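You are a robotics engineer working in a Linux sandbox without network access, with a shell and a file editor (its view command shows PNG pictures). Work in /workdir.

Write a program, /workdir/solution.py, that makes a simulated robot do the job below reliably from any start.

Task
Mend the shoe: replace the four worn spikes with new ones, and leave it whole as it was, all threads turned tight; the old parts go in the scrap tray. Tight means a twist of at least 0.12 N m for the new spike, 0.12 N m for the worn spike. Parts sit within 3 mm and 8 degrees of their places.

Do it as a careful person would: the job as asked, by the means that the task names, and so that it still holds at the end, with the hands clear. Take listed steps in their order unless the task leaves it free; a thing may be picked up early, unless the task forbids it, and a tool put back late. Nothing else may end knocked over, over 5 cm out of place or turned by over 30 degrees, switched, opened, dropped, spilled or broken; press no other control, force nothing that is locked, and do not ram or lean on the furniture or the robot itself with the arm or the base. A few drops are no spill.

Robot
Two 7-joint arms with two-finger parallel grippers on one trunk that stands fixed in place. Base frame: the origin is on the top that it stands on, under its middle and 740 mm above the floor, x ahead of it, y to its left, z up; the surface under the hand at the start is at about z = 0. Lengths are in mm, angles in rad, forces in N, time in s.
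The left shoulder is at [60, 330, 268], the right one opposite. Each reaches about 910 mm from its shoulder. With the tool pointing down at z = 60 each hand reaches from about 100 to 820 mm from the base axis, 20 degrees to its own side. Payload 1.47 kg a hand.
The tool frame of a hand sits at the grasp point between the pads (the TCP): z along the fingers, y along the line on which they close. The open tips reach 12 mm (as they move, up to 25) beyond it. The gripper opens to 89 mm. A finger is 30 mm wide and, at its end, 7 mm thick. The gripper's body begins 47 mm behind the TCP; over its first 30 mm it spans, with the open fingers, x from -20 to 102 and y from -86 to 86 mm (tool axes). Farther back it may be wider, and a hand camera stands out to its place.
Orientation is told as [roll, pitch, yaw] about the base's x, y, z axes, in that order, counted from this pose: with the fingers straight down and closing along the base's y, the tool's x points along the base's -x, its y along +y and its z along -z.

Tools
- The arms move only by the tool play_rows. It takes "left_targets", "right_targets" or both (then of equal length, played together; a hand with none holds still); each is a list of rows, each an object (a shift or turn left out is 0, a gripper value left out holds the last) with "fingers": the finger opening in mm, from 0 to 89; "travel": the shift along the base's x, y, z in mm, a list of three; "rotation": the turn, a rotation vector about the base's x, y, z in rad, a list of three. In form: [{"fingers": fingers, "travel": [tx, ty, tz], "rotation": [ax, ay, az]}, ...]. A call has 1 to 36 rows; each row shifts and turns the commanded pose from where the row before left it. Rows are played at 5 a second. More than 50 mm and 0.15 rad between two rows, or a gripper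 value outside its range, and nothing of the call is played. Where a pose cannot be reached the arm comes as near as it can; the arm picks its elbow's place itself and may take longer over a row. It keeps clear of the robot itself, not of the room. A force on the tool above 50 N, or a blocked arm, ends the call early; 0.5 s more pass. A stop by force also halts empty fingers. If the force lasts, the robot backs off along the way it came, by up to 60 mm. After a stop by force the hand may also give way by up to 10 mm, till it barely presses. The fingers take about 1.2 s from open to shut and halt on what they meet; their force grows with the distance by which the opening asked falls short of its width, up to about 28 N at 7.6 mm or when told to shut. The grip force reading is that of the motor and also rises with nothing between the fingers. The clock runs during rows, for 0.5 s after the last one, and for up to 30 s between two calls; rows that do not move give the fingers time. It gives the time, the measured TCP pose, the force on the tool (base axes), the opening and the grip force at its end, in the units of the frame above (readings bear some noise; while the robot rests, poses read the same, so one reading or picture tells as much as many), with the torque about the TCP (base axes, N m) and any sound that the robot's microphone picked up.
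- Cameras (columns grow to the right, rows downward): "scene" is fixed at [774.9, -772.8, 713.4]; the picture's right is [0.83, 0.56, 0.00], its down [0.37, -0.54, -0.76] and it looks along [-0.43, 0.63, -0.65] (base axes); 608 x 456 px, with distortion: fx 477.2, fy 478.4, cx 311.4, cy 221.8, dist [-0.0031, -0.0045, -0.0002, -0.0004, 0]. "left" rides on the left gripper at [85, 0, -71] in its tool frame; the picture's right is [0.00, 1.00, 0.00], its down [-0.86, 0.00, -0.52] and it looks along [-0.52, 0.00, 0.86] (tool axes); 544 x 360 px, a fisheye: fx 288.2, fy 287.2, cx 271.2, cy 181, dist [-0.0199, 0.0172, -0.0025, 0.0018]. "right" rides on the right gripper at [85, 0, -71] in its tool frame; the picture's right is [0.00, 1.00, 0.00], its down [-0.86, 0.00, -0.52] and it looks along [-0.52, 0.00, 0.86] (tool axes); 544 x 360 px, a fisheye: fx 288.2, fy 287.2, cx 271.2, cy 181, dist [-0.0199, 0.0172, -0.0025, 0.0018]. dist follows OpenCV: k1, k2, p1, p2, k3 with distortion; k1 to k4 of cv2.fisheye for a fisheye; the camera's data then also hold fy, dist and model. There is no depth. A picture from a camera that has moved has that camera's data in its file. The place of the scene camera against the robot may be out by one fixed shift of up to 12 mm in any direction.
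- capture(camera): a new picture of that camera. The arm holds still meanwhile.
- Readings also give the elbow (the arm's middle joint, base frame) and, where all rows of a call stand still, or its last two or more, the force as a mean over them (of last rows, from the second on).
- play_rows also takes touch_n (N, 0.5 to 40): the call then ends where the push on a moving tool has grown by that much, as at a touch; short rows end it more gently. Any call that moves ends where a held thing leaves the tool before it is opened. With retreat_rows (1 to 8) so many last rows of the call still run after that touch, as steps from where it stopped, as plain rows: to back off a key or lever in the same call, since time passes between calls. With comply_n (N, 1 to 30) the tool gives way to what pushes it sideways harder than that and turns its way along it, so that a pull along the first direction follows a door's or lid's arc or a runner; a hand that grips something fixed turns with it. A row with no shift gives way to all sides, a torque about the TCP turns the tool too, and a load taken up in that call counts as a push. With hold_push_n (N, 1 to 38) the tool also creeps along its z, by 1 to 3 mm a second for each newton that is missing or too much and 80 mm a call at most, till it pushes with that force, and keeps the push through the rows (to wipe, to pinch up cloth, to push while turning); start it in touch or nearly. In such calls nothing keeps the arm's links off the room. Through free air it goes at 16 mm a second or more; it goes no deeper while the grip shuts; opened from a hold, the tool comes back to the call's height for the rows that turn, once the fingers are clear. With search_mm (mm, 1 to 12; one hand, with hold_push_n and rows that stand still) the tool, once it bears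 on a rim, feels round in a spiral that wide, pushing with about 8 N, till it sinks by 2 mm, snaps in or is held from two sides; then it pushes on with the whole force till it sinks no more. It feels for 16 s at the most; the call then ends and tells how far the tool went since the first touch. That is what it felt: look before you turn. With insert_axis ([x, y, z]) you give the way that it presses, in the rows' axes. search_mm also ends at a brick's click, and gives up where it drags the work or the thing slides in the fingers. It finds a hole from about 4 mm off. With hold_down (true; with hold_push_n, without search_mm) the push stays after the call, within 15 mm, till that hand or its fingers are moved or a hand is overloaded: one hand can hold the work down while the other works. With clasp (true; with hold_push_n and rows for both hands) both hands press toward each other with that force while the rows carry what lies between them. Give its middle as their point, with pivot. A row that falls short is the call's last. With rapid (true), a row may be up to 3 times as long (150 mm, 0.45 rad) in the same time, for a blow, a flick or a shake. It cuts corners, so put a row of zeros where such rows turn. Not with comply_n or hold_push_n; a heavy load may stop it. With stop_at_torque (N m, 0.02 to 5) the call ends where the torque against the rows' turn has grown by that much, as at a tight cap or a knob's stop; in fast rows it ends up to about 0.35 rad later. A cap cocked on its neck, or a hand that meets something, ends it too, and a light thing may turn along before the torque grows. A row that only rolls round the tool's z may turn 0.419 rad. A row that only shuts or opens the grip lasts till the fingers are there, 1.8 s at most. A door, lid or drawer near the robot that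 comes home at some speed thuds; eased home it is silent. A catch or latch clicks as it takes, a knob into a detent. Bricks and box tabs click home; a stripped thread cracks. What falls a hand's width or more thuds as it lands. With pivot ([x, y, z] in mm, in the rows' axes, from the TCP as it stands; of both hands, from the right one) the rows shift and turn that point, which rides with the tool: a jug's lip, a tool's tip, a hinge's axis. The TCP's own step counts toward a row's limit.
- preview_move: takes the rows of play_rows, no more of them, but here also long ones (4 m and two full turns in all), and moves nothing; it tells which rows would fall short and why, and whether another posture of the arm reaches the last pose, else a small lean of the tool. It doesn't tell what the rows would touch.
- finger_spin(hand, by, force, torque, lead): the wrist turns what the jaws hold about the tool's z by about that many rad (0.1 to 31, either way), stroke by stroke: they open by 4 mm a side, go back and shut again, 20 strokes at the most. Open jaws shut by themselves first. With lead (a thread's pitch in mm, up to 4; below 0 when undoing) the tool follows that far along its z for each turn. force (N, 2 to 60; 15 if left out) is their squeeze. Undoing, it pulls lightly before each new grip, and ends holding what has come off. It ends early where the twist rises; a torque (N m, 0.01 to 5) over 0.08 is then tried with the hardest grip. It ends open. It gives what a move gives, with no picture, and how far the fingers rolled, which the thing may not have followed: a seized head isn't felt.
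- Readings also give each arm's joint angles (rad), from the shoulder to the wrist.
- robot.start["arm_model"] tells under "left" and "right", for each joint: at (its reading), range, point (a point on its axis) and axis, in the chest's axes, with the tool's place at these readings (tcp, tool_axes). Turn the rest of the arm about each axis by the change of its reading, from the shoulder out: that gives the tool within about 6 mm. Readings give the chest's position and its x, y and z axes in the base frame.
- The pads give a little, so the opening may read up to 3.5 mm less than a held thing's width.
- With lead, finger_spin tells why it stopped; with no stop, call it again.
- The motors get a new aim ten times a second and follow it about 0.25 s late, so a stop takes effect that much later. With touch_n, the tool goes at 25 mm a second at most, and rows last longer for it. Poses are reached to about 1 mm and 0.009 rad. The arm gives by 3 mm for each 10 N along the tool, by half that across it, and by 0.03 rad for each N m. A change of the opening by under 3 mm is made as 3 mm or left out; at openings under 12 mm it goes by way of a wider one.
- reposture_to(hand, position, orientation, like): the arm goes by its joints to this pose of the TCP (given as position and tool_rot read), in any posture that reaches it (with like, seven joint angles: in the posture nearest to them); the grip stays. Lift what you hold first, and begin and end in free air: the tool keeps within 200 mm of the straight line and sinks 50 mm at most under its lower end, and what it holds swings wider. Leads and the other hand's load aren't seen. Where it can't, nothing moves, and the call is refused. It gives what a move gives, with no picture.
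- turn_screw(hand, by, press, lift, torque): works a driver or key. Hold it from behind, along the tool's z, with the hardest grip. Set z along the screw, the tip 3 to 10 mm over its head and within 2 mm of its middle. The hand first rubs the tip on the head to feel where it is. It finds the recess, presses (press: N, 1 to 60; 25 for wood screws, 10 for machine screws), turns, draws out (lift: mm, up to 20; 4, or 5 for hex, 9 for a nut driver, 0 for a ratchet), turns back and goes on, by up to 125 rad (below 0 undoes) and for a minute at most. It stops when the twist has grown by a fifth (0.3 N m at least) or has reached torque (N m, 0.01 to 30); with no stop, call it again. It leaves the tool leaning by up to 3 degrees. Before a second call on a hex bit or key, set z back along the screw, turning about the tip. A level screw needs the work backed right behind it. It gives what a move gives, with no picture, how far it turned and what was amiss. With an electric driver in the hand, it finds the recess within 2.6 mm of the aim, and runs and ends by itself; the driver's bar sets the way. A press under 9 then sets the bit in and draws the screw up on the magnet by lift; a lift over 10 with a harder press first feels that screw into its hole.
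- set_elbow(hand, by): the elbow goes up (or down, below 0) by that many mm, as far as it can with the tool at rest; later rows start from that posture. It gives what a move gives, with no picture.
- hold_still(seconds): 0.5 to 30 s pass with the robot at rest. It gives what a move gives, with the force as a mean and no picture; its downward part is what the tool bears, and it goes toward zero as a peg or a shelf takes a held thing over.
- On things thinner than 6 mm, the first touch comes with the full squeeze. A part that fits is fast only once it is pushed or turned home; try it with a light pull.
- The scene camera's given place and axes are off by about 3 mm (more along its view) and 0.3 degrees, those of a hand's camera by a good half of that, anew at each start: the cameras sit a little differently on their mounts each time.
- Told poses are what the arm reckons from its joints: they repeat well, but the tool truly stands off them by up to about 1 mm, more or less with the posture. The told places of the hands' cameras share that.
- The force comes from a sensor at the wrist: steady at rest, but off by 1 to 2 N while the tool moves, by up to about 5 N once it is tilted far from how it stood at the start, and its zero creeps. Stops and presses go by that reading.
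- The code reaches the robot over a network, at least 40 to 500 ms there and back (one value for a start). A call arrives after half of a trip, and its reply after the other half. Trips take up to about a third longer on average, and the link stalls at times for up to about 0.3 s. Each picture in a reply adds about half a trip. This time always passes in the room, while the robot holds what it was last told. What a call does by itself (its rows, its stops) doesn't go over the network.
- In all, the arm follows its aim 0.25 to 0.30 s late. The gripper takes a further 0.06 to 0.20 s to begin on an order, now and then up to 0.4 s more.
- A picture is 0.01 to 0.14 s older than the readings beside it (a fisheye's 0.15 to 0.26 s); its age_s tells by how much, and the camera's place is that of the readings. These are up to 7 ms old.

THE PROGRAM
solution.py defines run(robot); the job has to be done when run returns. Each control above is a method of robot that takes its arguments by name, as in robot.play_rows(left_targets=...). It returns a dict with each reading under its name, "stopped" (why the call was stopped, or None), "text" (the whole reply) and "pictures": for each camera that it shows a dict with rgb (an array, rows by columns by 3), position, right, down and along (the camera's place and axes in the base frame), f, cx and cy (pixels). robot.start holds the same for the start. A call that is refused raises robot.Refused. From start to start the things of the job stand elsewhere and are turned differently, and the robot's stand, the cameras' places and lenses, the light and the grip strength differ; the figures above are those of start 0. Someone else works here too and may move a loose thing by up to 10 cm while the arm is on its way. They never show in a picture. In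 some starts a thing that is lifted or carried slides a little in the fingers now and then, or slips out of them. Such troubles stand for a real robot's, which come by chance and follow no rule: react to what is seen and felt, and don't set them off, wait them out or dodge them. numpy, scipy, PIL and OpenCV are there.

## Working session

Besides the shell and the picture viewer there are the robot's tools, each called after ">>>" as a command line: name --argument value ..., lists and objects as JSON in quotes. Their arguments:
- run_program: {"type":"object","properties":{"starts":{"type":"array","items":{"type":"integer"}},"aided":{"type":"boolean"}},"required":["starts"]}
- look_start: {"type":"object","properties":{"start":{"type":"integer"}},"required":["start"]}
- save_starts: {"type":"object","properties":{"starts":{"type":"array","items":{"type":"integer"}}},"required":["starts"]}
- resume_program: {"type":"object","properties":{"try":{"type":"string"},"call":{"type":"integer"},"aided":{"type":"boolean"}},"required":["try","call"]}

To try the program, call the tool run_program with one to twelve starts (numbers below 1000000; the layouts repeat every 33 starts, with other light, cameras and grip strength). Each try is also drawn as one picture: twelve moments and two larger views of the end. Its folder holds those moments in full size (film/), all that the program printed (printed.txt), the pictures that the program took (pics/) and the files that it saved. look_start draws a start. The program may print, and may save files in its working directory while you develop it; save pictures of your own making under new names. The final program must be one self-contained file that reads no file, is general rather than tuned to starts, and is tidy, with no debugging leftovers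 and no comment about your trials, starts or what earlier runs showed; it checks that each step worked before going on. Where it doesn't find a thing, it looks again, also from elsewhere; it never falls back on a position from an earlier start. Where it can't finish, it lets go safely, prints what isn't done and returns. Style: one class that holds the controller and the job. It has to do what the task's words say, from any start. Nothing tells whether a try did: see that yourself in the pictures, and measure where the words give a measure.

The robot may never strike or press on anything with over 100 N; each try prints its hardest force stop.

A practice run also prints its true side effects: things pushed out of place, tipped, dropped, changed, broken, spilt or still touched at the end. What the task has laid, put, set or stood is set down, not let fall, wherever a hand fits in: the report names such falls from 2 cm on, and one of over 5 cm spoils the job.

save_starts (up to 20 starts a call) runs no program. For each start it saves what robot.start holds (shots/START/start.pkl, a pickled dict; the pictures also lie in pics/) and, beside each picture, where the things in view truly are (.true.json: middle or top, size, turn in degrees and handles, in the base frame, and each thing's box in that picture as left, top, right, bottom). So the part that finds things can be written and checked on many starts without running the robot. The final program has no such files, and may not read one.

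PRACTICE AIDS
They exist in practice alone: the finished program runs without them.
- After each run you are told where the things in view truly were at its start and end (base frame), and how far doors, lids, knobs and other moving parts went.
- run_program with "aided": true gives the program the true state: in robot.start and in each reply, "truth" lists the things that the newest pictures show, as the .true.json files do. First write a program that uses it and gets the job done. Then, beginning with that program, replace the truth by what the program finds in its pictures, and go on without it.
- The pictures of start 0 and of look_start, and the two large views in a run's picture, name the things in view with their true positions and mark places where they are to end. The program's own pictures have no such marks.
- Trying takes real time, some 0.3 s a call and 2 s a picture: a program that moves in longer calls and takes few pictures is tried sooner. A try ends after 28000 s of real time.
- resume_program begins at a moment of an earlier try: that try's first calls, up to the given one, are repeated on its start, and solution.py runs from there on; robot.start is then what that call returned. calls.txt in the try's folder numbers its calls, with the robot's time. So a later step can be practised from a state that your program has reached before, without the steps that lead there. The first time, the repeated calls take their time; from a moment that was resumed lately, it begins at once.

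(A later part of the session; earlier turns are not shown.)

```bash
        From each the arm can roll the tool by sweep and, with approach, draw it straight back to free air.
        """
        if not options:
            return []
        poses = np.array([option.pose for option in options])
        spare = self.hand_spare(poses, not approach)
        prices = [option.price for option in options] + crowding(spare) + self.variety * self.random.random(len(poses))
        order = [index for index in np.argsort(prices) if spare[index] >= 0]
        plans = []
        for first in range(0, len(order), 24):
            batch = order[first:first + 24]
            for hand, extra in hands.items():
                extra += 1.5 * (hand != self.hand)
                if plans and min(plan.price for plan in plans) < prices[batch[0]] + extra + 1.0:
                    continue
                for index, entry, price in zip(*self.postures(hand, poses[batch], sweep, approach)):
                    plans.append(Record(hand=hand, pose=poses[batch[index]], sweep=sweep, entry=entry,
                                        price=prices[batch[index]] + extra + price))
        return sorted(plans, key=lambda plan: plan.price)

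    def postures(self, hand, poses, sweep, approach):
        """Indices of poses that the hand can work at, the postures in free air to start from, and their prices."""
        arm, present = self.arms[hand], self.joints(hand)
        seeds = seed_postures(arm, poses, present)
        index = np.repeat(np.arange(len(poses)), seeds.shape[1])
        joints, reached = reach(arm, seeds.reshape(-1, 7), poses[index], 22)
        joints = wrapped(joints)
        kept = reached & np.all((joints > arm.limits[0]) & (joints < arm.limits[1]), axis=1)
        if not kept.any():
            return (), (), ()
        index, joints = index[kept], joints[kept]
        spare = self.arm_spare(hand, joints, not approach)

        def follow(joints, rows, goals):
            moved, reached = reach(arm, joints[rows], goals, 2)
            smooth = np.abs(moved - joints[rows])[:, :6].max(1) < 0.25
            spare[rows] = np.minimum(spare[rows], np.where(reached & smooth, self.arm_spare(hand, moved), -1))
            joints[rows] = moved

        turned = joints.copy()
        for angle in np.linspace(0, sweep, 8)[1:] if sweep else ():
            rows = np.flatnonzero(spare >= 0)
            if len(rows):
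                follow(turned, rows, rolled(poses[index[rows]], angle))
        confined = np.full(len(index), approach)
        for back in range(20, 221, 20):
            rows = np.flatnonzero((spare >= 0) & confined)
            if len(rows):
                follow(joints, rows, backed(poses[index[rows]], back))
                if back >= HOVER:
                    confined[rows] = self.arm_spare(hand, joints[rows], True) < (6 if back < 140 else 0)
        kept = (spare >= 0) & ~confined
        return index[kept], joints[kept], crowding(spare[kept]) + 0.3 * joint_way(present, joints[kept])

    def route(self, goal):
        """Postures through which the working arm gets to the goal in free air, or None."""
        hand, limits = self.hand, self.arms[self.hand].limits
        start = self.joints(hand)
        needed = min(12, self.arm_spare(hand, np.array([start, goal]), True).min() - 2)

        def free(a, b):
            count = int(np.abs(b - a) @ (600, 600, 450, 450, 280, 280, 110) / 20) + 2
            return self.arm_spare(hand, np.linspace(a, b, count), True).min() >= needed

        if free(start, goal):
            return [goal]
        outward, inward = [], []
        for spread in (0.2, 0.35, 0.5, 0.8):
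            stops = start + self.random.random((400, 1)) * (goal - start) + self.random.normal(0, spread, (400, 7))
            stops = np.clip(stops, limits[0] + 0.3, limits[1] - 0.3)
            stops = stops[self.arm_spare(hand, stops, True) > needed + 8]
            for stop in stops[np.argsort(joint_way(start, stops) + joint_way(stops, goal))[:40]]:
                leaves, arrives = free(start, stop), free(stop, goal)
                if leaves and arrives:
                    return [stop, goal]
                outward += [stop] * int(leaves)
                inward += [stop] * int(arrives)
            for a, b in sorted(product(outward, inward), key=lambda pair: joint_way(*pair))[:30]:
                if free(a, b):
                    return [a, b, goal]
        return None

    # -------------------------------------------------------------------------------------------- moving

    def take_readings(self, readings):
        self.readings = readings
        if self.held and readings[self.hand + "_grip_width"] < 17:
            self.held, self.last_place = None, self.tool()[:3, 3] * (1, 1, 0) + STEM_END * UP
            raise RuntimeError("the spike has slipped out of the fingers")

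    def play(self, rows, **feel):
        """Play rows; tells whether they ended on the touch or twist asked for, and raises on any other stop."""
        self.take_readings(self.robot.play_rows(**{self.hand + "_targets": rows}, **feel))
        stopped = self.readings["stopped"]
        if stopped and not feel.keys() & {"touch_n", "stop_at_torque", "search_mm"}:
            raise RuntimeError(stopped)
        if "out of reach" in self.readings["text"]:
            raise RuntimeError("the arm fell short")
        return bool(stopped)

    def rows_to(self, goal, step):
        shift, turn = difference(goal, self.tool())
        count = int(max(np.linalg.norm(shift) / step, np.linalg.norm(turn) / 0.14)) + 1
        return [{"travel": (shift / count).tolist(), "rotation": (turn / count).tolist()}] * count

    def move(self, goal, exact=False):
        """Straight to a pose, unless that would swing the arm into something."""
        rows = self.rows_to(goal, 20)
        pose, track = self.tool(), [self.joints(self.hand)[None]]
        for row in rows:
            pose = pose_at(pose[:3, 3] + row["travel"], row["rotation"]) @ shifted(pose, -pose[:3, 3])
            track.append(reach(self.arms[self.hand], track[-1], pose[None], 2)[0])
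        spare = self.arm_spare(self.hand, np.concatenate(track), last_link=6)
        if spare.min() < min(-7, spare[0] - 1):
            raise RuntimeError("the arm has no room for a move")
        self.play(rows)
        if exact and distance(self.tool()[:3, 3], goal[:3, 3]) > 0.6:
            self.play(self.rows_to(goal, 20))

    def feel_toward(self, goal, force=3.0):
        """Slowly to a pose; tells whether the tool met something first."""
        return self.play(self.rows_to(goal, 1.5), touch_n=force)

    def twist(self, angle, per_row, **feel):
        """Turn the tool about the vertical, rising or sinking with the thread."""
        count = int(np.ceil(abs(angle) / per_row))
        row = {"rotation": [0, 0, angle / count], "travel": [0, 0, angle / count * PITCH / (2 * np.pi)]}
        return self.play([row] * count, **feel)

    def shut(self):
        self.play([{"fingers": 0}])
        if not 20 < self.readings[self.hand + "_grip_width"] < 29:
            raise RuntimeError("the fingers didn't close on a spike's rim")

    def release(self):
        self.held = None
        self.play([{"fingers": OPEN}])

    def withdraw(self):
        """Draw the tool back along the fingers into free air."""
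        start, joints, way = self.tool(), self.joints(self.hand)[None], 0
        while way < 220 and self.arm_spare(self.hand, joints, True)[0] < 6:
            joints, reached = reach(self.arms[self.hand], joints, backed(start, way + 20)[None], 3)
            if not reached[0] or self.arm_spare(self.hand, joints, last_link=6)[0] < -7 and way >= 20:
                break
            if way >= HOVER and self.arm_spare(self.hand, joints)[0] < 0:
                break
            way += 20
        if way:
            self.play(self.rows_to(backed(start, way), 20))

    def swing(self, goal):
        """By the joints to a posture, in legs along which the tool keeps near a straight line."""
        arm = self.arms[self.hand]
        legs = [(self.joints(self.hand), goal)]
        while legs:
            start, end = legs.pop()
            poses = tool_poses(arm, np.linspace(start, end, 15))
            way = poses[:, :3, 3]
            if distance(way, np.linspace(way[0], way[-1], 15)).max() > 110 or way[:, 2].min() < way[[0, -1], 2].min() - 25:
                legs += [((start + end) / 2, end), (start, (start + end) / 2)]
                continue
            angles = Rotation.from_matrix((poses[-1] @ FINGERS_DOWN)[:3, :3]).as_euler("xyz")
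            self.take_readings(self.robot.reposture_to(hand=self.hand, position=way[-1].tolist(),
                                                       orientation=angles.tolist(), like=end.tolist()))
            if self.readings["stopped"] or np.abs(self.joints(self.hand) - end).max() > 0.2:
                raise RuntimeError(self.readings["stopped"] or "the arm took another posture")

    def travel(self, goals):
        """Take the working arm to the first of some postures to which there is a way; returns its index."""
        for index, goal in enumerate(goals[:5]):
            stops = self.route(goal)
            if stops is not None:
                for stop in stops:
                    self.swing(stop)
                return index
        raise RuntimeError("there is no free way for the arm")

    def go(self, plans):
        """Take up the best plan: change hands if need be, and bring the arm to where the approach begins."""
        if not plans:
            raise RuntimeError("no hand can get there")
        if plans[0].hand != self.hand:
            self.park()
            self.hand = plans[0].hand
        plans = [plan for plan in plans if plan.hand == self.hand]
        return plans[self.travel([plan.entry for plan in plans])]

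    def park(self):
        """Fold the working arm away from the shoe and from the other arm."""
        hand, present = self.hand, self.joints(self.hand)
        arm, other = self.arms[hand], self.arms[HANDS[hand == "left"]]
        postures = np.array([(base, lean, 0, elbow, 0, np.pi - elbow - lean, np.clip(present[6], -2.5, 2.5))
                             for base in np.linspace(-2.7, 2.7, 19) for lean in (-0.9, -0.6, -0.3)
                             for elbow in (1.8, 2.2, 2.6)])
        centres = ball_centres(arm, postures)
        busy = np.concatenate([carry(self.shoe, [(x, 0, 0) for x in (-350, -150, 50, 200)]), [other.shoulder]])
        nearness = np.maximum(0, 1 - distance(centres[:, :, None, :2], busy[:, :2]).min(2) / 550)
        spare = self.arm_spare(hand, postures, True)
        prices = (25 * (nearness ** 2).mean(1) + 0.15 * joint_way(present, postures) + crowding(spare / 3)
                  + np.maximum(0, 300 - tool_poses(arm, postures)[:, 2, 3]) / 50)
        self.travel([postures[index] for index in np.argsort(prices) if spare[index] > 10])
        self.parking[hand] = self.joints(hand)

    def free_hands(self):
        return {self.hand: 0} if self.held else dict.fromkeys(HANDS, 0)
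EOF
cat > d_looking.py <<'EOF'

    # ------------------------------------------------------------------------------------------- looking

    def capture(self, camera):
        time.sleep(0.3)  # a picture is older than the readings
        return read_picture(camera, self.robot.capture(camera=camera)["pictures"][camera], self.corrections[camera])

    def look(self, camera=None):
        view = self.capture(camera or self.hand)
        self.study(view)
        return view

    def look_at(self, point, unlike=(), ranges=(210, 270, 340), hands=None):
        """Bring a hand's camera to see a point, from another side than the views in unlike."""
        hands = hands or self.free_hands()
        options, along = [], np.arange(20.0, 200, 12)
        blockers = np.concatenate([placed(SHOE, self.shoe), STAND])
        posts = np.concatenate([MAST] + [self.balls(hand, self.joints(hand))[self.arms[hand].link < 2] for hand in HANDS])
        for yaw, pitch, roll in product(np.arange(12) * np.pi / 6, (0, -0.3, -0.6, 0.35, 0.8), (0, 0.5, -0.5)):
            tool = tool_pose((0, 0, 0), yaw, pitch, roll)
            way = tool[:3, :3] @ (-0.34, 0, 0.94)
            line = point - along[:, None] * way
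            clear = np.minimum(solid_distance(line, blockers), ball_distance(line, posts)) - np.minimum(16, along / 2)
            price = 0.6 * abs(pitch) + 0.8 * abs(roll) + np.clip(-clear.min(), 0, 16) / 2
            price += sum(4 * max(0, 1 - distance(way, unit(point - view.pose[:3, 3])) / 0.7) for view in unlike)
            options += [Record(pose=shifted(tool, point - far * way - tool[:3, :3] @ LENS), price=price + far / 130)
                        for far in ranges]
        self.go(self.plan(options, hands, approach=False))
        return self.look()

    def study(self, view):
        """Bring all that is known of the shoe and the loose things up to date with a view."""
        view.depth = self.depth_map(view)
        self.track_sockets(view)
        for kind in self.boxes:
            self.track_box(view, kind)
        for kind in self.loose:
            self.track_loose(view, kind)

    def depth_map(self, view):
        """How far each pixel's ray gets before the robot or the shoe is in its way."""
        origin, ways = view.pose[:3, 3], rays(view, coarse_pixels(view))
        balls = [MAST] + [self.balls(hand, self.joints(hand)) for hand in HANDS]
        if self.held:
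            balls.append([(*(self.tool() @ self.held.inside)[:3, 3], 18)])
        balls = np.concatenate(balls)
        balls = balls[distance(balls[:, :3], origin) > balls[:, 3] + 22]
        ahead = ways @ (balls[:, :3] - origin).T
        hit = (ahead > 0) & (distance(balls[:, :3], origin) ** 2 - ahead ** 2 < (balls[:, 3] + 4) ** 2)
        depth = np.where(hit, ahead, 9999).min(-1)
        solids = np.concatenate([placed(SHOE, self.shoe), STAND])
        for height in (SOLE - 1, 120, 100, 80, 60, 40):
            far = (height - origin[2]) / np.minimum(ways[..., 2], -1e-3)
            inside = (far > 0) & (solid_distance(origin + far[..., None] * ways, solids) <= 0)
            depth = np.where(inside, np.minimum(depth, far), depth)
        return cv2.resize(depth.astype(np.float32), view.size, interpolation=cv2.INTER_NEAREST)

    def unhidden(self, view, points, border=8):
        columns, rows = np.clip(project(view, points), 0, np.array(view.size) - 1).astype(int).T
        return in_frame(view, points, border) & (view.depth[rows, columns] > distance(points, view.pose[:3, 3]) - 25)

    def plain_to_see(self, view, point):
        round_about = point + np.array([(0, 0, 0), (13, 0, 0), (-13, 0, 0), (0, 13, 0), (0, -13, 0)])
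        return self.unhidden(view, round_about).all()

    def without_spikes(self, view, known, points):
        """A mask less the pixels that spikes at these points take up."""
        known = known.astype(np.uint8)
        for point in points:
            if in_frame(view, point, -60):
                cv2.fillConvexPoly(known, cv2.convexHull(project(view, point + 1.3 * SHAPES["new"].points).astype(np.int32)), 0)
        return known > 0

    def spike_patch(self, view, kind, point):
        others = [other for other in self.loose[kind] + [self.socket_at(socket) for socket in range(len(SOCKETS))]
                  if distance(other, point) > 22]
        known = view.depth > distance(point, view.pose[:3, 3]) - 25
        return cut_patch(view, kind, pose_at(point), self.without_spikes(view, known, others))

    def track_sockets(self, view):
        """Note what sits in each socket, then place the shoe and the cameras by all spikes seen so far."""
        found = [(point, kind) for kind in PRONG_TOP for point, area in blobs(view, view.masks[kind], SEATED) if area > 150]
        for socket in range(len(SOCKETS)):
            place = self.socket_at(socket)
            if unit(view.pose[:3, 3] - place)[2] < 0.45 or not self.plain_to_see(view, place):
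                continue
            fits = []
            for kind in PRONG_TOP:
                start = min([point for point, other in found if other == kind and distance(point, place) < 20],
                            key=lambda point: distance(point, place), default=None)
                for point in () if start is None else (start, place):
                    fit = best_fit([self.spike_patch(view, kind, place)], kind, spun(pose_at(point), 2), (8, 8, 0, 0, 0, 0, 1))
                    fits.append((fit.misfit, kind, fit.pose[:3, 3]))
                    if fit.misfit < 0.15:
                        break
            misfit, kind, point = min(fits, key=lambda fit: fit[0], default=(1, None, None))
            if misfit < 0.45:
                self.seen[socket] = kind
            if misfit < 0.17 and self.state.get(socket) not in ("empty", "started"):
                far = distance(point, view.pose[:3, 3])
                self.sightings.append(Record(camera=view.camera, told=view.told, socket=socket, error=0.2 + far / 400 + 5 * misfit,
                                             way=unit(carry(np.linalg.inv(view.pose), point))))
        if self.sightings:
            self.adjust()
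            view.pose = view.told @ self.corrections[view.camera]

    def adjust(self):
        cameras = list(self.corrections)
        which, told, ways, sockets, errors = (np.array(column) for column in zip(*(
            (cameras.index(seen.camera), seen.told, seen.way, seen.socket, seen.error) for seen in self.sightings)))
        errors *= np.where(np.arange(len(errors))[::-1] < 12, 1, 1.6)  # the newest share the arm's present error
        slack = np.concatenate([[30, 30, 0.1]] + [[7] * 3 + [0.005] * 3 if camera == "scene" else [1.3] * 3 + [0.003] * 3
                                                  for camera in cameras])

        def unpacked(values):
            values = values * slack
            return (self.shoe @ pose_at((*values[:2], 0), values[2] * UP),
                    np.array([pose_at(six[:3], six[3:]) for six in values[3:].reshape(-1, 6)]))

        def misses(values):
            shoe, corrections = unpacked(values)
            poses = told @ corrections[which]
            spikes = carry(shoe, np.c_[SOCKETS[sockets], np.full(len(sockets), SEATED)])
            miss = np.cross(np.einsum("nab,nb->na", poses[:, :3, :3], ways), spikes - poses[:, :3, 3])
            return np.append(miss / errors[:, None], values)

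        self.shoe, corrections = unpacked(least_squares(misses, np.zeros(len(slack)), loss="soft_l1", f_scale=2).x)
        self.corrections = dict(zip(cameras, corrections))

    def track_box(self, view, kind):
        """Follow the tray or the block, either of which may have been moved."""
        old, middle = self.boxes[kind], SHAPES[kind].points[:, 2].max()
        ground = at_height(view, coarse_pixels(view), middle)
        near = self.on_bench(ground) & (distance(ground, self.socket_at(3, 0)) < 650)
        known = (full_size(view, near) > 0.5) & (view.depth > full_size(view, distance(ground, view.pose[:3, 3])) - 25)
        slack = (15, 15, 0, 0, 0, 0.2, 0)
        patches = [(area, point) for point, area in blobs(view, view.masks[kind] & known, middle) if area > 3500]
        if old is not None:
            shown = self.unhidden(view, carry(old, SHAPES[kind].points)).mean()
            if shown > 0.25:
                fit = fit_pose([cut_patch(view, kind, old, known)], kind, old, slack)
                if fit.misfit < 0.25:
                    self.boxes[kind] = fit.pose
                    return
                if fit.misfit > 0.6:
                    self.boxes[kind] = None
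            else:
                patches = [(area, point) for area, point in patches if distance(point, old[:3, 3]) > 90]
        if patches:
            point = max(patches, key=lambda patch: patch[0])[1]
            turn = heading(self.shoe if old is None else old)
            guesses = [pose_at(point, (turn + k * np.pi / 6) * UP) for k in (0, 1, -1, 2, -2, 3)]
            fit = best_fit([cut_patch(view, kind, guesses[0], known)], kind, guesses, (60, 60, 0, 0, 0, 0.5, 0))
            if fit.misfit < 0.25:
                self.boxes[kind] = fit.pose

    def track_loose(self, view, kind):
        """Renew the list of spikes of one kind that lie about, and note worn ones that lie in the tray."""
        origin, found = view.pose[:3, 3], []
        for point, area in blobs(view, view.masks[kind], STEM_END):
            share = lambda floor: (origin[2] - floor - STEM_END) / (origin[2] - STEM_END)
            floor = next(floor for floor in (SOLE, BLOCK_SIZE[2], TRAY_FLOOR, 0.0)
                         if floor in self.floors(origin + share(floor) * (point - origin)))
            point, area = origin + share(floor) * (point - origin), area * share(floor) ** 2
            seated = any(distance(point, self.socket_at(socket)) < 20 for socket in range(len(SOCKETS))
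                         if self.state.get(socket) != "empty")
            if seated or not (150 < area < 1300 and self.on_bench(point) and self.unhidden(view, point[None], 0)[0]):
                continue
            if kind == "worn" and floor == TRAY_FLOOR:
                spot = carry(np.linalg.inv(self.boxes["tray"]), point)
                if self.strays() and all(distance(spot, other) > 20 for other in self.scrapped):
                    self.scrapped.append(spot)
            elif kind == "new" or all(outline_distance(point, solid) > 5 for solid in self.box_solid("block")):
                found.append(point)
        self.loose[kind] = found + [old for old in self.loose[kind] if not self.plain_to_see(view, old)
                                    and all(distance(old, point) > 28 for point in found)]

    def search(self, found, what):
        """Look about, from more and more places, till found() holds."""
        spots = [(x, side * 70) for x in (-200, -40) for side in (1, -1)] + [(70, 0), (200, 0), (-330, 0), (-480, 0)]
        spots += [(x, side * 240) for x in (-330, -80, 170) for side in (1, -1)] + [(400, 0)]
        spots = list(carry(self.shoe, [(x, y, STEM_END) for x, y in spots]))
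        if self.last_place is not None:
            spots = [self.last_place] + sorted(spots, key=lambda spot: distance(spot, self.last_place))
        if not found():
            self.look("scene")
        for spot in spots:
            if found():
                return
            try:
                self.look_at(spot, ranges=(300, 380))
            except (RuntimeError, self.robot.Refused) as trouble:
                print(f"Looking for {what}: {trouble}.")
                self.withdraw()
        if not found():
            raise RuntimeError(f"{what} is nowhere to be seen")

    def locate(self, kind, near, views):
        """The pose of the loose spike nearest to a point, and the height of what it rests on."""
        point = min(self.loose[kind], key=lambda point: distance(point, near), default=None)
        if point is None or distance(point, near) > 45:
            raise RuntimeError("the spike isn't where it was seen")
        patches = [self.spike_patch(view, kind, point) for view in views]
        slack = (8, 8, 1 if len(views) == 1 else 6, 0.3, 0.3, 0.3, 1)
        fit = best_fit(patches, kind, spun(pose_at(point)), slack[:3] + (0.04, 0.04, 0, 1))
        if fit.misfit > 0.065:
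            turns = [angle * np.array([np.cos(side), np.sin(side), 0]) for angle in (0.5, 1.0, 1.57, 2.15)
                     for side in np.arange(8) * np.pi / 4] + [(np.pi, 0, 0)]
            guesses = [guess for turn in turns for guess in spun(pose_at(point, turn), 2)]
            toppled = best_fit(patches, kind, guesses, slack)
            if toppled.misfit < 0.8 * fit.misfit - 0.005:
                fit = toppled
        low = lowest_point(kind, fit.pose)
        fit.floor = min({0.0, *self.floors(fit.pose[:3, 3])}, key=lambda floor: abs(floor - low))
        if abs(fit.floor - low) < 5:
            way = fit.pose[:3, 3] - views[-1].pose[:3, 3]
            fit.pose = shifted(fit.pose, way * (fit.floor - low) / way[2])
        self.loose[kind] = [fit.pose[:3, 3] if other is point else other for other in self.loose[kind]]
        return fit

    def look_in_hand(self):
        """Find how the new spike now sits between the pads."""
        view, tool = self.look(), self.tool()
        spike = tool @ self.held.inside
        ways = rays(view, coarse_pixels(view)) * distance(spike[:3, 3], view.pose[:3, 3])
        between = np.abs((view.pose[:3, 3] + ways - spike[:3, 3]) @ tool[:3, 1]) < SPIKE_RADIUS + 1.5  # the pads mirror it
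        others = self.loose["new"] + [self.socket_at(socket) for socket, state in self.state.items() if state in ("tight", "sound")]
        patches = [cut_patch(view, "new", spike, self.without_spikes(view, full_size(view, between) > 0.5, others))]
        slack, axes = (4, 1, 4, 0, 0.15, 0, 1), tool[:3, :3]
        fit = best_fit(patches, "new", spun(spike), slack, axes)
        if fit.misfit > 0.12:
            guesses = [guess for angle in np.arange(1, 12) * np.pi / 6 for guess in spun(shifted(
                pose_at(turn=angle * axes[:, 1]) @ shifted(spike, -spike[:3, 3]), spike[:3, 3]), 2)]
            turned = best_fit(patches, "new", guesses, slack, axes)
            fit = turned if turned.misfit < 0.7 * fit.misfit else fit
        if fit.misfit < 0.25:
            self.held.inside = np.linalg.inv(tool) @ fit.pose
EOF
cat > e_job.py <<'EOF'

    # ------------------------------------------------------------------------------------------ handling

    def fetch(self, kind, hands):
        """Find a loose spike and pick it up."""
        self.search(lambda: self.loose[kind], f"a loose {kind} spike")
        tried = lambda point: self.failures[tuple(np.round(point[:2] / 60))]
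        near = min(self.loose[kind], key=lambda point: 300 * tried(point) + distance(
            point, self.tool()[:3, 3] if self.last_place is None else self.last_place))
        self.failures[tuple(np.round(near[:2] / 60))] += 1
        views = [self.look_at(near, hands={hand: price / 2 for hand, price in hands.items()})]
        spike = self.locate(kind, near, views)
        while len(views) < 3 and (spike.misfit > 0.13 or len(views) < 2 and tilt(spike.pose) > 0.2):
            views.append(self.look_at(spike.pose[:3, 3], unlike=views))
            spike = self.locate(kind, spike.pose[:3, 3], views)
        for _ in range(3):
            if spike.misfit > 0.35:
                self.loose[kind] = [point for point in self.loose[kind] if distance(point, spike.pose[:3, 3]) > 10]
                raise RuntimeError("what lies there doesn't look like a spike")
            plan = self.go(self.plan_grip(kind, spike, hands))
            self.move(backed(plan.pose, HOVER))
            views = views[-2:] + [self.look()]
            before, spike = spike.pose, self.locate(kind, spike.pose[:3, 3], views)
            shift = spike.pose[:3, 3] - before[:3, 3]
            if spike.misfit < 0.35 and np.linalg.norm(shift) < 6 and distance(spike.pose[:3, 2], before[:3, 2]) < 0.3:
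                return self.pick_up(kind, spike.pose, shifted(plan.pose, shift))
            self.withdraw()
        raise RuntimeError("the views of the spike don't agree")

    def plan_grip(self, kind, spike, hands):
        everything = self.loose["new"]
        self.loose["new"] = [point for point in everything if distance(point, spike.pose[:3, 3]) > 10]
        plans = self.plan(grips(kind, spike.pose, spike.floor), hands)
        self.loose["new"] = everything
        return plans

    def pick_up(self, kind, spike, grip):
        self.move(backed(grip, 20), exact=True)
        if self.feel_toward(grip, 5) and distance(self.tool()[:3, 3], grip[:3, 3]) > 1.5:
            raise RuntimeError("a finger met something beside the spike")
        self.shut()
        inside = np.linalg.inv(self.tool()) @ spike
        inside[1, 3] = 0
        self.held, self.last_place = Record(kind=kind, inside=inside), None
        self.failures[tuple(np.round(spike[:2, 3] / 60))] = 0
        self.loose[kind] = [point for point in self.loose[kind] if distance(point, spike[:3, 3]) > 10]
        self.withdraw()
        if kind == "new":
            self.look_in_hand()

    def plan_put_down(self, spots, floor):
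        """Plans to set the held spike down at one of the spots, each a point with its price."""
        options = []
        for price, pitch, height in put_downs(self.held.kind, self.held.inside)[:6]:
            for yaw in np.arange(12) * np.pi / 6:
                tool = tool_pose((0, 0, floor + height), yaw, pitch)
                ahead = (tool @ self.held.inside)[:3, 3]
                options += [Record(pose=shifted(tool, (spot - ahead) * (1, 1, 0)), price=price + extra) for spot, extra in spots]
        return self.plan(options, {self.hand: 0})

    def put_down(self, pose):
        """Lower the held spike till it touches, let go, and draw back."""
        self.move(shifted(pose, 14 * UP))
        if not self.feel_toward(shifted(pose, -9 * UP)):
            raise RuntimeError("the spike met no floor")
        self.last_place = (self.tool() @ self.held.inside)[:3, 3]
        kind = self.held.kind
        self.release()
        if kind == "new":
            self.loose[kind].append(self.last_place)
        self.move(backed(self.tool(), 20))
        self.withdraw()

    def set_aside(self, takers=HANDS):
        """Set the held spike on an open part of the bench, as upright as can be, to be gripped anew."""
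        spots = carry(self.shoe, [(x, y, 0) for x in range(-500, 450, 35) for y in range(-300, 400, 35)])
        far = lambda solids: np.min([outline_distance(spots, solid) for solid in solids], axis=0)
        tall = np.concatenate([placed([*SHOE, *KEEP_OUT], self.shoe), STAND,
                               [(*arm.shoulder[:2], 0, 0, 0, 90, 0, 0) for arm in self.arms.values()]])
        room = np.minimum(far(tall) - 100, 2 * (far(self.solids()) - 50))
        stretch = lambda hand: np.abs(distance(spots[:, :2], self.arms[hand].shoulder[:2]) - 420)
        stretch = np.maximum(stretch(self.hand), np.min([stretch(hand) for hand in takers], axis=0))
        prices = crowding(room / 4) + (stretch / 170) ** 2 + distance(spots, self.tool()[:3, 3]) / 400
        best = [index for index in np.argsort(prices) if room[index] > 0 and self.on_bench(spots[index], 90)][:10]
        self.put_down(self.go(self.plan_put_down([(spots[index], prices[index]) for index in best], 0)).pose)

    def scrap(self):
        """Lay the held worn spike in the tray."""
        for _ in range(4):
            self.search(lambda: self.boxes["tray"] is not None, "the scrap tray")
            tray = self.boxes["tray"]
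            spots = [np.array([x, y, 0]) for x in range(-54, 55, 18) for y in range(-32, 33, 16)]
            nearest = lambda spot: min([distance(spot[:2], other[:2]) for other in self.scrapped], default=99)
            spots = [(carry(tray, spot), max(0, 45 - nearest(spot)) / 4) for spot in spots]
            plans = self.plan_put_down(spots, TRAY_FLOOR)
            if not plans:
                self.set_aside([hand for hand in HANDS if hand != self.hand])
                raise RuntimeError("this hand can't get into the tray")
            plan = self.go(plans)
            self.look()
            now = self.boxes["tray"]
            if now is not None and distance(now[:3, 3], tray[:3, 3]) < 12 and self.hand_spare(plan.pose[None])[0] > -4:
                self.put_down(plan.pose)
                self.look()
                return
        raise RuntimeError("the tray doesn't stay where it was seen")

    def plan_at_socket(self, socket, direction, hands):
        """Plans to turn a spike in a socket: direction 1 undoes, -1 does up. Short strokes are the last resort."""
        place = self.socket_at(socket, SEATED + TIP - 0.5)
        options = [Record(pose=tool_pose(place, yaw), price=0) for yaw in np.arange(24) * np.pi / 12]
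        return self.plan(options, hands, direction * STROKE) or self.plan(options, hands, direction * STROKE / 2)

    def over_socket(self, socket, plan, height):
        """The plan's pose, brought over the socket as it was last seen."""
        return shifted(plan.pose, self.socket_at(socket, height) - plan.pose[:3, 3])

    def straddle(self, socket, plan):
        """Lower the open fingers round a spike till they touch the sole; returns the pose in which to grip it."""
        self.move(self.over_socket(socket, plan, SOLE + TIP + 12), exact=True)
        touched = self.feel_toward(self.over_socket(socket, plan, SOLE + TIP - 7))
        height = self.tool()[2, 3]
        if not touched or height > SOLE + TIP + 2.5:
            raise RuntimeError("the fingers didn't come down on the sole")
        return self.over_socket(socket, plan, height + 3.5)

    def grip_at(self, home):
        self.move(home, exact=True)
        self.shut()

    def lifts_off(self):
        """Pull lightly; tells whether the gripped spike came along."""
        height = self.tool()[2, 3]
        self.play([{"travel": [0, 0, 1.3]}] * 3)
        return self.tool()[2, 3] - height > 2.2 and self.readings[self.hand + "_grip_width"] > 17

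    def unscrew(self, socket):
        plan = self.go(self.plan_at_socket(socket, 1, dict.fromkeys(self.able[socket], 0)))
        self.look()
        home = self.straddle(socket, plan)
        for _ in range(int(7 * np.pi / plan.sweep)):
            self.grip_at(home)
            self.twist(plan.sweep, 0.2)
            if self.lifts_off():
                self.state[socket], self.seen[socket] = "empty", None
                self.held = Record(kind="worn", inside=pose_at((0, 0, TIP - BITE), (np.pi, 0, 0)))
                self.move(shifted(self.tool(), 16 * UP))
                self.move(shifted(home, 25 * UP))
                self.withdraw()
                return
            self.release()
        raise RuntimeError("the worn spike doesn't come out")

    def insert(self, socket):
        """Start the held new spike in its thread, or set it down for a better grip."""
        if self.hand not in self.able[socket] or not upright_in(self.held.inside):
            return self.set_aside(self.able[socket])
        plan = self.go(self.plan_at_socket(socket, -1, {self.hand: 0}))
        for _ in range(3):
            self.move(self.over_socket(socket, plan, SOLE + self.held.inside[2, 3] + STEM_END + 14))
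            self.look_in_hand()
            if not upright_in(self.held.inside):
                break
            stem = carry(plan.pose @ self.held.inside, -STEM_END * UP)
            mouth = shifted(plan.pose, self.socket_at(socket, SOLE) - stem)
            self.move(shifted(mouth, 6 * UP), exact=True)
            if self.feel_toward(shifted(mouth, -7 * UP)):
                self.play([{}] * 2, hold_push_n=8, search_mm=5)
                pivot = (self.socket_at(socket) - self.tool()[:3, 3]) * (1, 1, 0)
                self.play([{"travel": [0, 0, -1.5]}])
                self.twist(plan.sweep, 0.14, pivot=(pivot * (np.linalg.norm(pivot) > 1.5)).tolist())
                self.play([{"travel": [0, 0, 1.0]}])
                if not self.lifts_off():
                    self.state[socket] = "started"
                    self.release()
                    return self.tighten(socket, plan)
            self.move(shifted(self.tool(), 10 * UP))
        self.withdraw()
        self.set_aside(self.able[socket])
        raise RuntimeError("the new spike didn't start in its thread")

    def tighten(self, socket, plan=None):
        """Screw a started spike home: briskly till it is snug, then slowly up to the full twist."""
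        if plan is None:
            plan = self.go(self.plan_at_socket(socket, -1, dict.fromkeys(self.able[socket], 0)))
            self.look()
        else:
            self.move(shifted(self.tool(), 3 * UP))
        home, snug = self.straddle(socket, plan), False
        for _ in range(int(7 * np.pi / -plan.sweep)):
            self.grip_at(home)
            if snug:
                tight = self.twist(-0.9, 0.03, stop_at_torque=TIGHT)
            else:
                tight, snug = False, self.twist(plan.sweep, 0.14, stop_at_torque=SNUG)
            snug = snug and (tight or abs(wrapped(heading(self.tool()) - heading(home)) + 0.9) > 0.03)
            self.release()
            if tight:
                self.state[socket] = "tight"
                self.move(shifted(home, 20 * UP))
                self.withdraw()
                return
        self.state[socket] = "empty"
        raise RuntimeError("the new spike turns and doesn't get tight")

    # ------------------------------------------------------------------------------------------- the job

    def find_shoe(self):
        """Place the shoe by the pattern of its spikes; if it is hidden, turn the hands' cameras round."""
        views = [read_picture(camera, picture, np.eye(4)) for camera, picture in self.robot.start["pictures"].items()]
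        for turn in range(9):
            score, self.shoe = max((match_sole(view) for view in views), key=lambda match: match[0])
            if score > 5.5:
                for view in views:
                    self.study(view)
                return
            self.hand = HANDS[turn % 2]
            toward_middle = np.sign(self.arms[self.hand].axes[0, 2] * self.joints(self.hand)[6]) if turn < 2 else 0
            self.spin = {**getattr(self, "spin", {}), **({self.hand: toward_middle} if toward_middle else {})}
            self.play([{"rotation": [0, 0, 0.2 * self.spin[self.hand]]}] * 5)
            views = [self.capture(self.hand), self.capture("scene")]
        self.shoe = None
        raise RuntimeError("the shoe is nowhere to be seen")

    def inspect_sole(self, hands, least):
        """Look at the sole from several sides, till each socket has been seen."""
        self.seen, views = {}, []
        while len(views) < least or len(views) < 6 and len(self.seen) < len(SOCKETS):
            unseen = [socket for socket in range(len(SOCKETS)) if socket not in self.seen] or range(len(SOCKETS))
            middle = np.mean([self.socket_at(socket) for socket in unseen], axis=0)
            views.append(self.look_at(middle, unlike=views, ranges=(230, 280), hands=hands))

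    def prepare(self):
        if self.shoe is None:
            self.find_shoe()
        for hand in HANDS:
            self.hand = hand
            self.release()
            self.park()
        for socket in range(len(SOCKETS)):
            self.able[socket] = [hand for hand in HANDS
                                 if self.plan_at_socket(socket, 1, {hand: 0}) and self.plan_at_socket(socket, -1, {hand: 0})]
        lead = max(HANDS, key=lambda hand: (sum(hand in hands for hands in self.able.values()),
                                            -abs(distance(self.socket_at(3)[:2], self.arms[hand].shoulder[:2]) - 430)))
        self.inspect_sole({lead: 0}, 3)
        self.state = {socket: {"new": "sound", "worn": "worn", None: "empty"}[self.seen.get(socket)]
                      for socket in range(len(SOCKETS))}
        self.worn = [socket for socket, state in self.state.items() if state == "worn"]

    def strays(self):
        """How many worn spikes are out of the shoe, and neither in the hand nor seen in the tray."""
        out = sum(self.state[socket] != "worn" for socket in self.worn)
        return max(0, out - len(self.scrapped) - bool(self.held and self.held.kind == "worn"))

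    def recover_stray(self):
        self.search(lambda: self.loose["worn"] or not self.strays(), "a worn spike")
        if self.strays():
            self.fetch("worn", self.free_hands())

    def steps(self):
        """What can be done now, most urgent first: (name, action, how often it may fail)."""
        sockets = lambda wanted: [socket for socket, state in self.state.items() if state == wanted]
        if not self.state:
            yield "getting ready", self.prepare, 3
        elif self.held and self.held.kind == "worn":
            yield f"laying worn spike {len(self.scrapped) + 1} in the tray", self.scrap, 5
        elif self.held:
            for socket in sockets("empty"):
                yield f"starting a new spike in socket {socket + 1}", partial(self.insert, socket), 6
        else:
            for socket in sockets("started"):
                yield f"tightening the spike in socket {socket + 1}", partial(self.tighten, socket), 4
            if self.strays():
                yield f"finding worn spike {len(self.scrapped) + 1}", self.recover_stray, 4
            for socket in sockets("empty"):
                hands = {hand: 2.5 * (hand not in self.able[socket]) for hand in HANDS}
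                yield f"fetching a new spike for socket {socket + 1}", partial(self.fetch, "new", hands), 7
            for socket in sockets("worn"):
                yield f"unscrewing the worn spike in socket {socket + 1}", partial(self.unscrew, socket), 4
        if self.held:
            yield "setting the spike down", self.set_aside, 6

    def attempt(self, name, action):
        print(f"{name.capitalize()}.")
        self.variety = min(0.05 + 0.6 * self.failures[name], 2)
        try:
            action()
        except (RuntimeError, self.robot.Refused) as trouble:
            print(f"  That failed: {trouble}.")
            self.failures[name] += 1
            self.back_off()

    def back_off(self):
        """After a failure: let go of what is fast, and draw back."""
        if self.shoe is None or self.hand is None:
            return
        for _ in range(2):
            try:
                if not self.held:
                    self.release()
                return self.withdraw()
            except (RuntimeError, self.robot.Refused) as trouble:
                print(f"  While backing off: {trouble}.")

    def finish(self):
        if self.held:
            self.set_aside()
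        self.inspect_sole(self.free_hands(), 1)
        self.park()

    def report(self):
        left = [f"socket {socket + 1} is {state}" for socket, state in self.state.items() if state not in ("tight", "sound")]
        left += [f"no new spike is seen in socket {socket + 1}" for socket, state in self.state.items()
                 if state == "tight" and self.seen.get(socket) != "new"]
        left += [f"{self.strays()} worn spike(s) not seen in the tray"] if self.strays() else []
        left += [] if self.state else ["the shoe was not inspected"]
        print("Not done: " + "; ".join(left) + "." if left else
              f"Done: {len(self.worn)} spikes replaced and tight, the worn ones are in the tray.")

    def work(self):
        for _ in range(70):
            step = next((step for step in self.steps() if self.failures[step[0]] < step[2]), None)
            if step is None:
                break
            self.attempt(*step[:2])
        if self.state:
            self.attempt("checking the sole", self.finish)
        self.report()


def run(robot):
    Cobbler(robot).work()
EOF
sed -i 's/^from collections import Counter/import time\nfrom collections import Counter\nfrom functools import partial/' a_geometry.py
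sed -i 's/^        self.able = {}  /        self.worn = []              # the sockets that held worn spikes\n&/' c_class.py
cd ..; cat > build.sh <<'EOF'
cd /workdir; cat src/a_geometry.py src/b_vision.py src/c_class.py src/d_looking.py src/e_job.py > main.py
if [ "$1" = dev ]; then cat main.py src/dev.py > solution.py; else cp main.py solution.py; fi
EOF
cat > t7.py <<'EOF'
import sys,pickle,numpy as np,os,time
from main import *
from cam import shoepose; from truth import things
np.set_printoptions(precision=1,suppress=True,linewidth=150)
class Fake: pass
tiles=[]
for s in (list(map(int,sys.argv[1:])) or sorted(map(int,os.listdir('shots')))):
    r=Fake();r.start=pickle.load(open(f'shots/{s}/start.pkl','rb'));th=things(s);o,a=shoepose(th)
    t=time.time();c=Cobbler(r);c.find_shoe()
    out='%5d shoe %.1f %.2f seen %s'%(s,distance(c.shoe[:2,3],o),np.degrees(wrapped(heading(c.shoe)-a)),''.join(c.seen.get(k,'-')[0] for k in range(8)))
    for k,n in (('tray','scrap tray'),('block','spike block')):
        T=[x for x in th if x['name']==n];B=c.boxes[k]
        out+=' | %s '%k+('none     ' if B is None else '?        ' if not T else '%4.0f %4.0f'%(distance(B[:2,3],T[0]['centre'][:2]),(np.degrees(heading(B))-T[0]['yaw']+90)%180-90))
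    L=np.array([x['centre'] for x in th if x['name']=='new spike' and x['centre'][2]<100],float)
    out+=' | new %s worn %d minpair %.0f'%([int(distance(L,p).min()) for p in c.loose['new']],len(c.loose['worn']),min(distance(a,b) for a,b in combinations(L,2)))
    print(out,'%.1fs'%(time.time()-t))
EOF
touch src/dev.py; sh build.sh; python t7.py
```

```text
    0 shoe 0.6 -0.14 seen wnnnwwnw | tray    6   -0 | block    3   -0 | new [2, 1, 2, 2] worn 0 minpair 162 0.8s
    1 shoe 2.7 0.03 seen wnnnwwnw | tray none      | block    4    0 | new [5, 2, 3, 3] worn 1 minpair 100 0.7s
    2 shoe 1.5 0.10 seen wnnnwwnw | tray    4    1 | block    1   -0 | new [3, 2, 3, 2] worn 0 minpair 81 0.8s
    3 shoe 3.1 -0.18 seen wnnnwwnw | tray ?         | block    3   -0 | new [2, 2, 3, 3] worn 2 minpair 62 0.8s
    4 shoe 2.3 -0.18 seen wnnnw-nw | tray none      | block    2   -0 | new [2, 3, 2, 2] worn 1 minpair 97 0.6s
    5 shoe 0.9 -0.16 seen wnnnwwnw | tray    4    1 | block none      | new [5, 2, 7, 5] worn 0 minpair 112 0.6s
    6 shoe 0.7 -0.01 seen wnnnwwnw | tray    4    2 | block    4    1 | new [0, 1, 0, 5] worn 0 minpair 65 0.7s
    7 shoe 4.0 0.04 seen wnnnwwnw | tray    5   -0 | block    9    1 | new [2, 3, 9, 12] worn 1 minpair 102 0.6s
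    8 shoe 2.0 -0.14 seen wnnnwwnw | tray    1   -2 | block    3   -0 | new [1, 1, 2, 4] worn 0 minpair 175 0.8s
    9 shoe 1.1 0.10 seen wnnnwwnw | tray    2    1 | block ?         | new [5, 3, 4, 3] worn 0 minpair 44 0.8s
   10 shoe 2.9 -0.26 seen wnnnwwnw | tray   12  -68 | block    4    0 | new [2, 3, 4, 4] worn 5 minpair 66 0.7s
   11 shoe 1.3 -0.10 seen wnnnwwnw | tray none      | block    4    2 | new [4, 3, 3, 0] worn 0 minpair 66 0.6s
   12 shoe 1.0 0.10 seen wnnnwwnw | tray   12    0 | block    3   -0 | new [1, 1, 1, 1] worn 3 minpair 88 0.8s
   13 shoe 0.9 0.16 seen wnnnwwnw | tray    3    1 | block    3    0 | new [5, 1, 10, 10] worn 2 minpair 81 0.8s
   14 shoe 2.0 0.05 seen wnnnwwnw | tray    6   -0 | block    2    0 | new [1, 1, 2, 1] worn 0 minpair 137 0.7s
   15 shoe 1.7 0.03 seen wnnnwwnw | tray   13    1 | block    2   -1 | new [3, 4, 3, 3] worn 0 minpair 71 0.8s
   16 shoe 0.9 -0.18 seen wnnnwwnw | tray    1   -0 | block    3   -0 | new [1, 1, 1, 2] worn 0 minpair 117 0.8s
   17 shoe 1.0 -0.10 seen wnnnwwnw | tray    1    1 | block    1    0 | new [1, 0, 1, 1] worn 0 minpair 157 0.8s
   18 shoe 0.9 -0.16 seen wnnnwwnw | tray    1    1 | block    3    1 | new [0, 1, 0, 2] worn 0 minpair 55 0.7s
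   19 shoe 0.6 0.03 seen wnnnwwnw | tray    3    2 | block    1   -0 | new [4, 0, 1, 0] worn 0 minpair 144 0.8s
   20 shoe 1.3 0.36 seen wnnnwwnw | tray    3    0 | block ?         | new [2, 3, 9] worn 1 minpair 101 0.7s
   21 shoe 0.8 -0.14 seen wnnnwwnw | tray    2    1 | block    2    1 | new [1, 2, 2, 2] worn 4 minpair 49 0.8s
   22 shoe 3.6 -0.15 seen -nnnwwnw | tray    3    0 | block ?         | new [29, 14, 13] worn 0 minpair 116 0.5s
   23 shoe 1.6 -0.12 seen wnnnwwnw | tray    2   -1 | block    3   -0 | new [2, 2, 2, 2] worn 3 minpair 51 0.7s
   24 shoe 1.1 0.12 seen wnnnwwnw | tray    2    1 | block ?         | new [1, 1, 3, 3] worn 0 minpair 63 0.7s
   25 shoe 4.1 0.17 seen wnnnwwnw | tray    5   -0 | block ?         | new [6, 15, 10, 10] worn 0 minpair 107 0.6s
   26 shoe 2.0 0.00 seen -nnnwwnw | tray ?         | block    5    1 | new [1, 3, 9] worn 1 minpair 79 0.5s
   27 shoe 0.9 -0.14 seen wnnnwwnw | tray none      | block    2   -0 | new [1, 1, 2, 7] worn 0 minpair 85 0.6s
   28 shoe 0.8 0.19 seen wnnnwwnw | tray    1    0 | block    1   -1 | new [0, 0, 1, 9] worn 2 minpair 95 0.7s
   29 shoe 3.0 -0.05 seen wnnnwwnw | tray    4    0 | block    5   -0 | new [4, 5, 3, 5] worn 0 minpair 145 0.8s
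   30 shoe 2.6 0.02 seen wnnnwwnw | tray    3   -0 | block ?         | new [1, 2, 0, 2] worn 0 minpair 192 0.6s
   31 shoe 0.7 -0.28 seen wnnnwwnw | tray    2   -1 | block    1   -1 | new [0, 5, 6, 6] worn 0 minpair 78 0.7s
   32 shoe 1.2 -0.04 seen wnnnwwnw | tray    2    0 | block    3    0 | new [1, 1, 1, 2] worn 5 minpair 96 0.8s
   33 shoe 3.1 -0.03 seen wnnnwwnw | tray   12    1 | block    6   -0 | new [3, 4, 6, 3] worn 0 minpair 162 0.8s
   40 shoe 1.2 0.06 seen wnnnwwnw | tray    1   -0 | block    1   -1 | new [1, 1, 8, 10] worn 0 minpair 102 0.6s
   53 shoe 2.9 -0.06 seen wnnnwwnw | tray ?         | block ?         | new [1, 2, 19, 13] worn 0 minpair 101 0.7s
   55 shoe 1.3 -0.01 seen wnnnwwnw | tray    1   -0 | block ?         | new [1, 1, 15, 3] worn 0 minpair 116 0.6s
   62 shoe 2.9 -0.18 seen wnnnwwnw | tray    4   -0 | block    5    1 | new [2, 2, 3, 6] worn 2 minpair 145 0.8s
   66 shoe 0.5 0.20 seen wnnnwwnw | tray    5    0 | block    1   -0 | new [2, 0, 1, 1] worn 1 minpair 162 0.8s
   73 shoe 0.7 0.12 seen wnnnwwnw | tray    0   -0 | block    6    2 | new [4, 1, 1, 6] worn 1 minpair 102 0.8s
   86 shoe 2.4 0.01 seen wnnnwwnw | tray    3    0 | block ?         | new [2, 2, 2, 2] worn 2 minpair 100 0.8s
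   88 shoe 3.0 -0.01 seen wnnnwwnw | tray   15   -1 | block    7   -1 | new [12, 12, 11, 13] worn 0 minpair 116 0.5s
 1000 shoe 1.5 0.02 seen wnnnwwnw | tray    5    1 | block    1    0 | new [1, 1, 1, 1] worn 5 minpair 66 0.7s
 2001 shoe 2.6 0.02 seen wnnnwwnw | tray    1    0 | block    4    1 | new [4, 3, 4, 3] worn 0 minpair 49 0.7s
50002 shoe 3.0 0.17 seen wnnnwwnw | tray    3    1 | block ?         | new [2, 9, 5, 6] worn 5 minpair 102 0.7s
```

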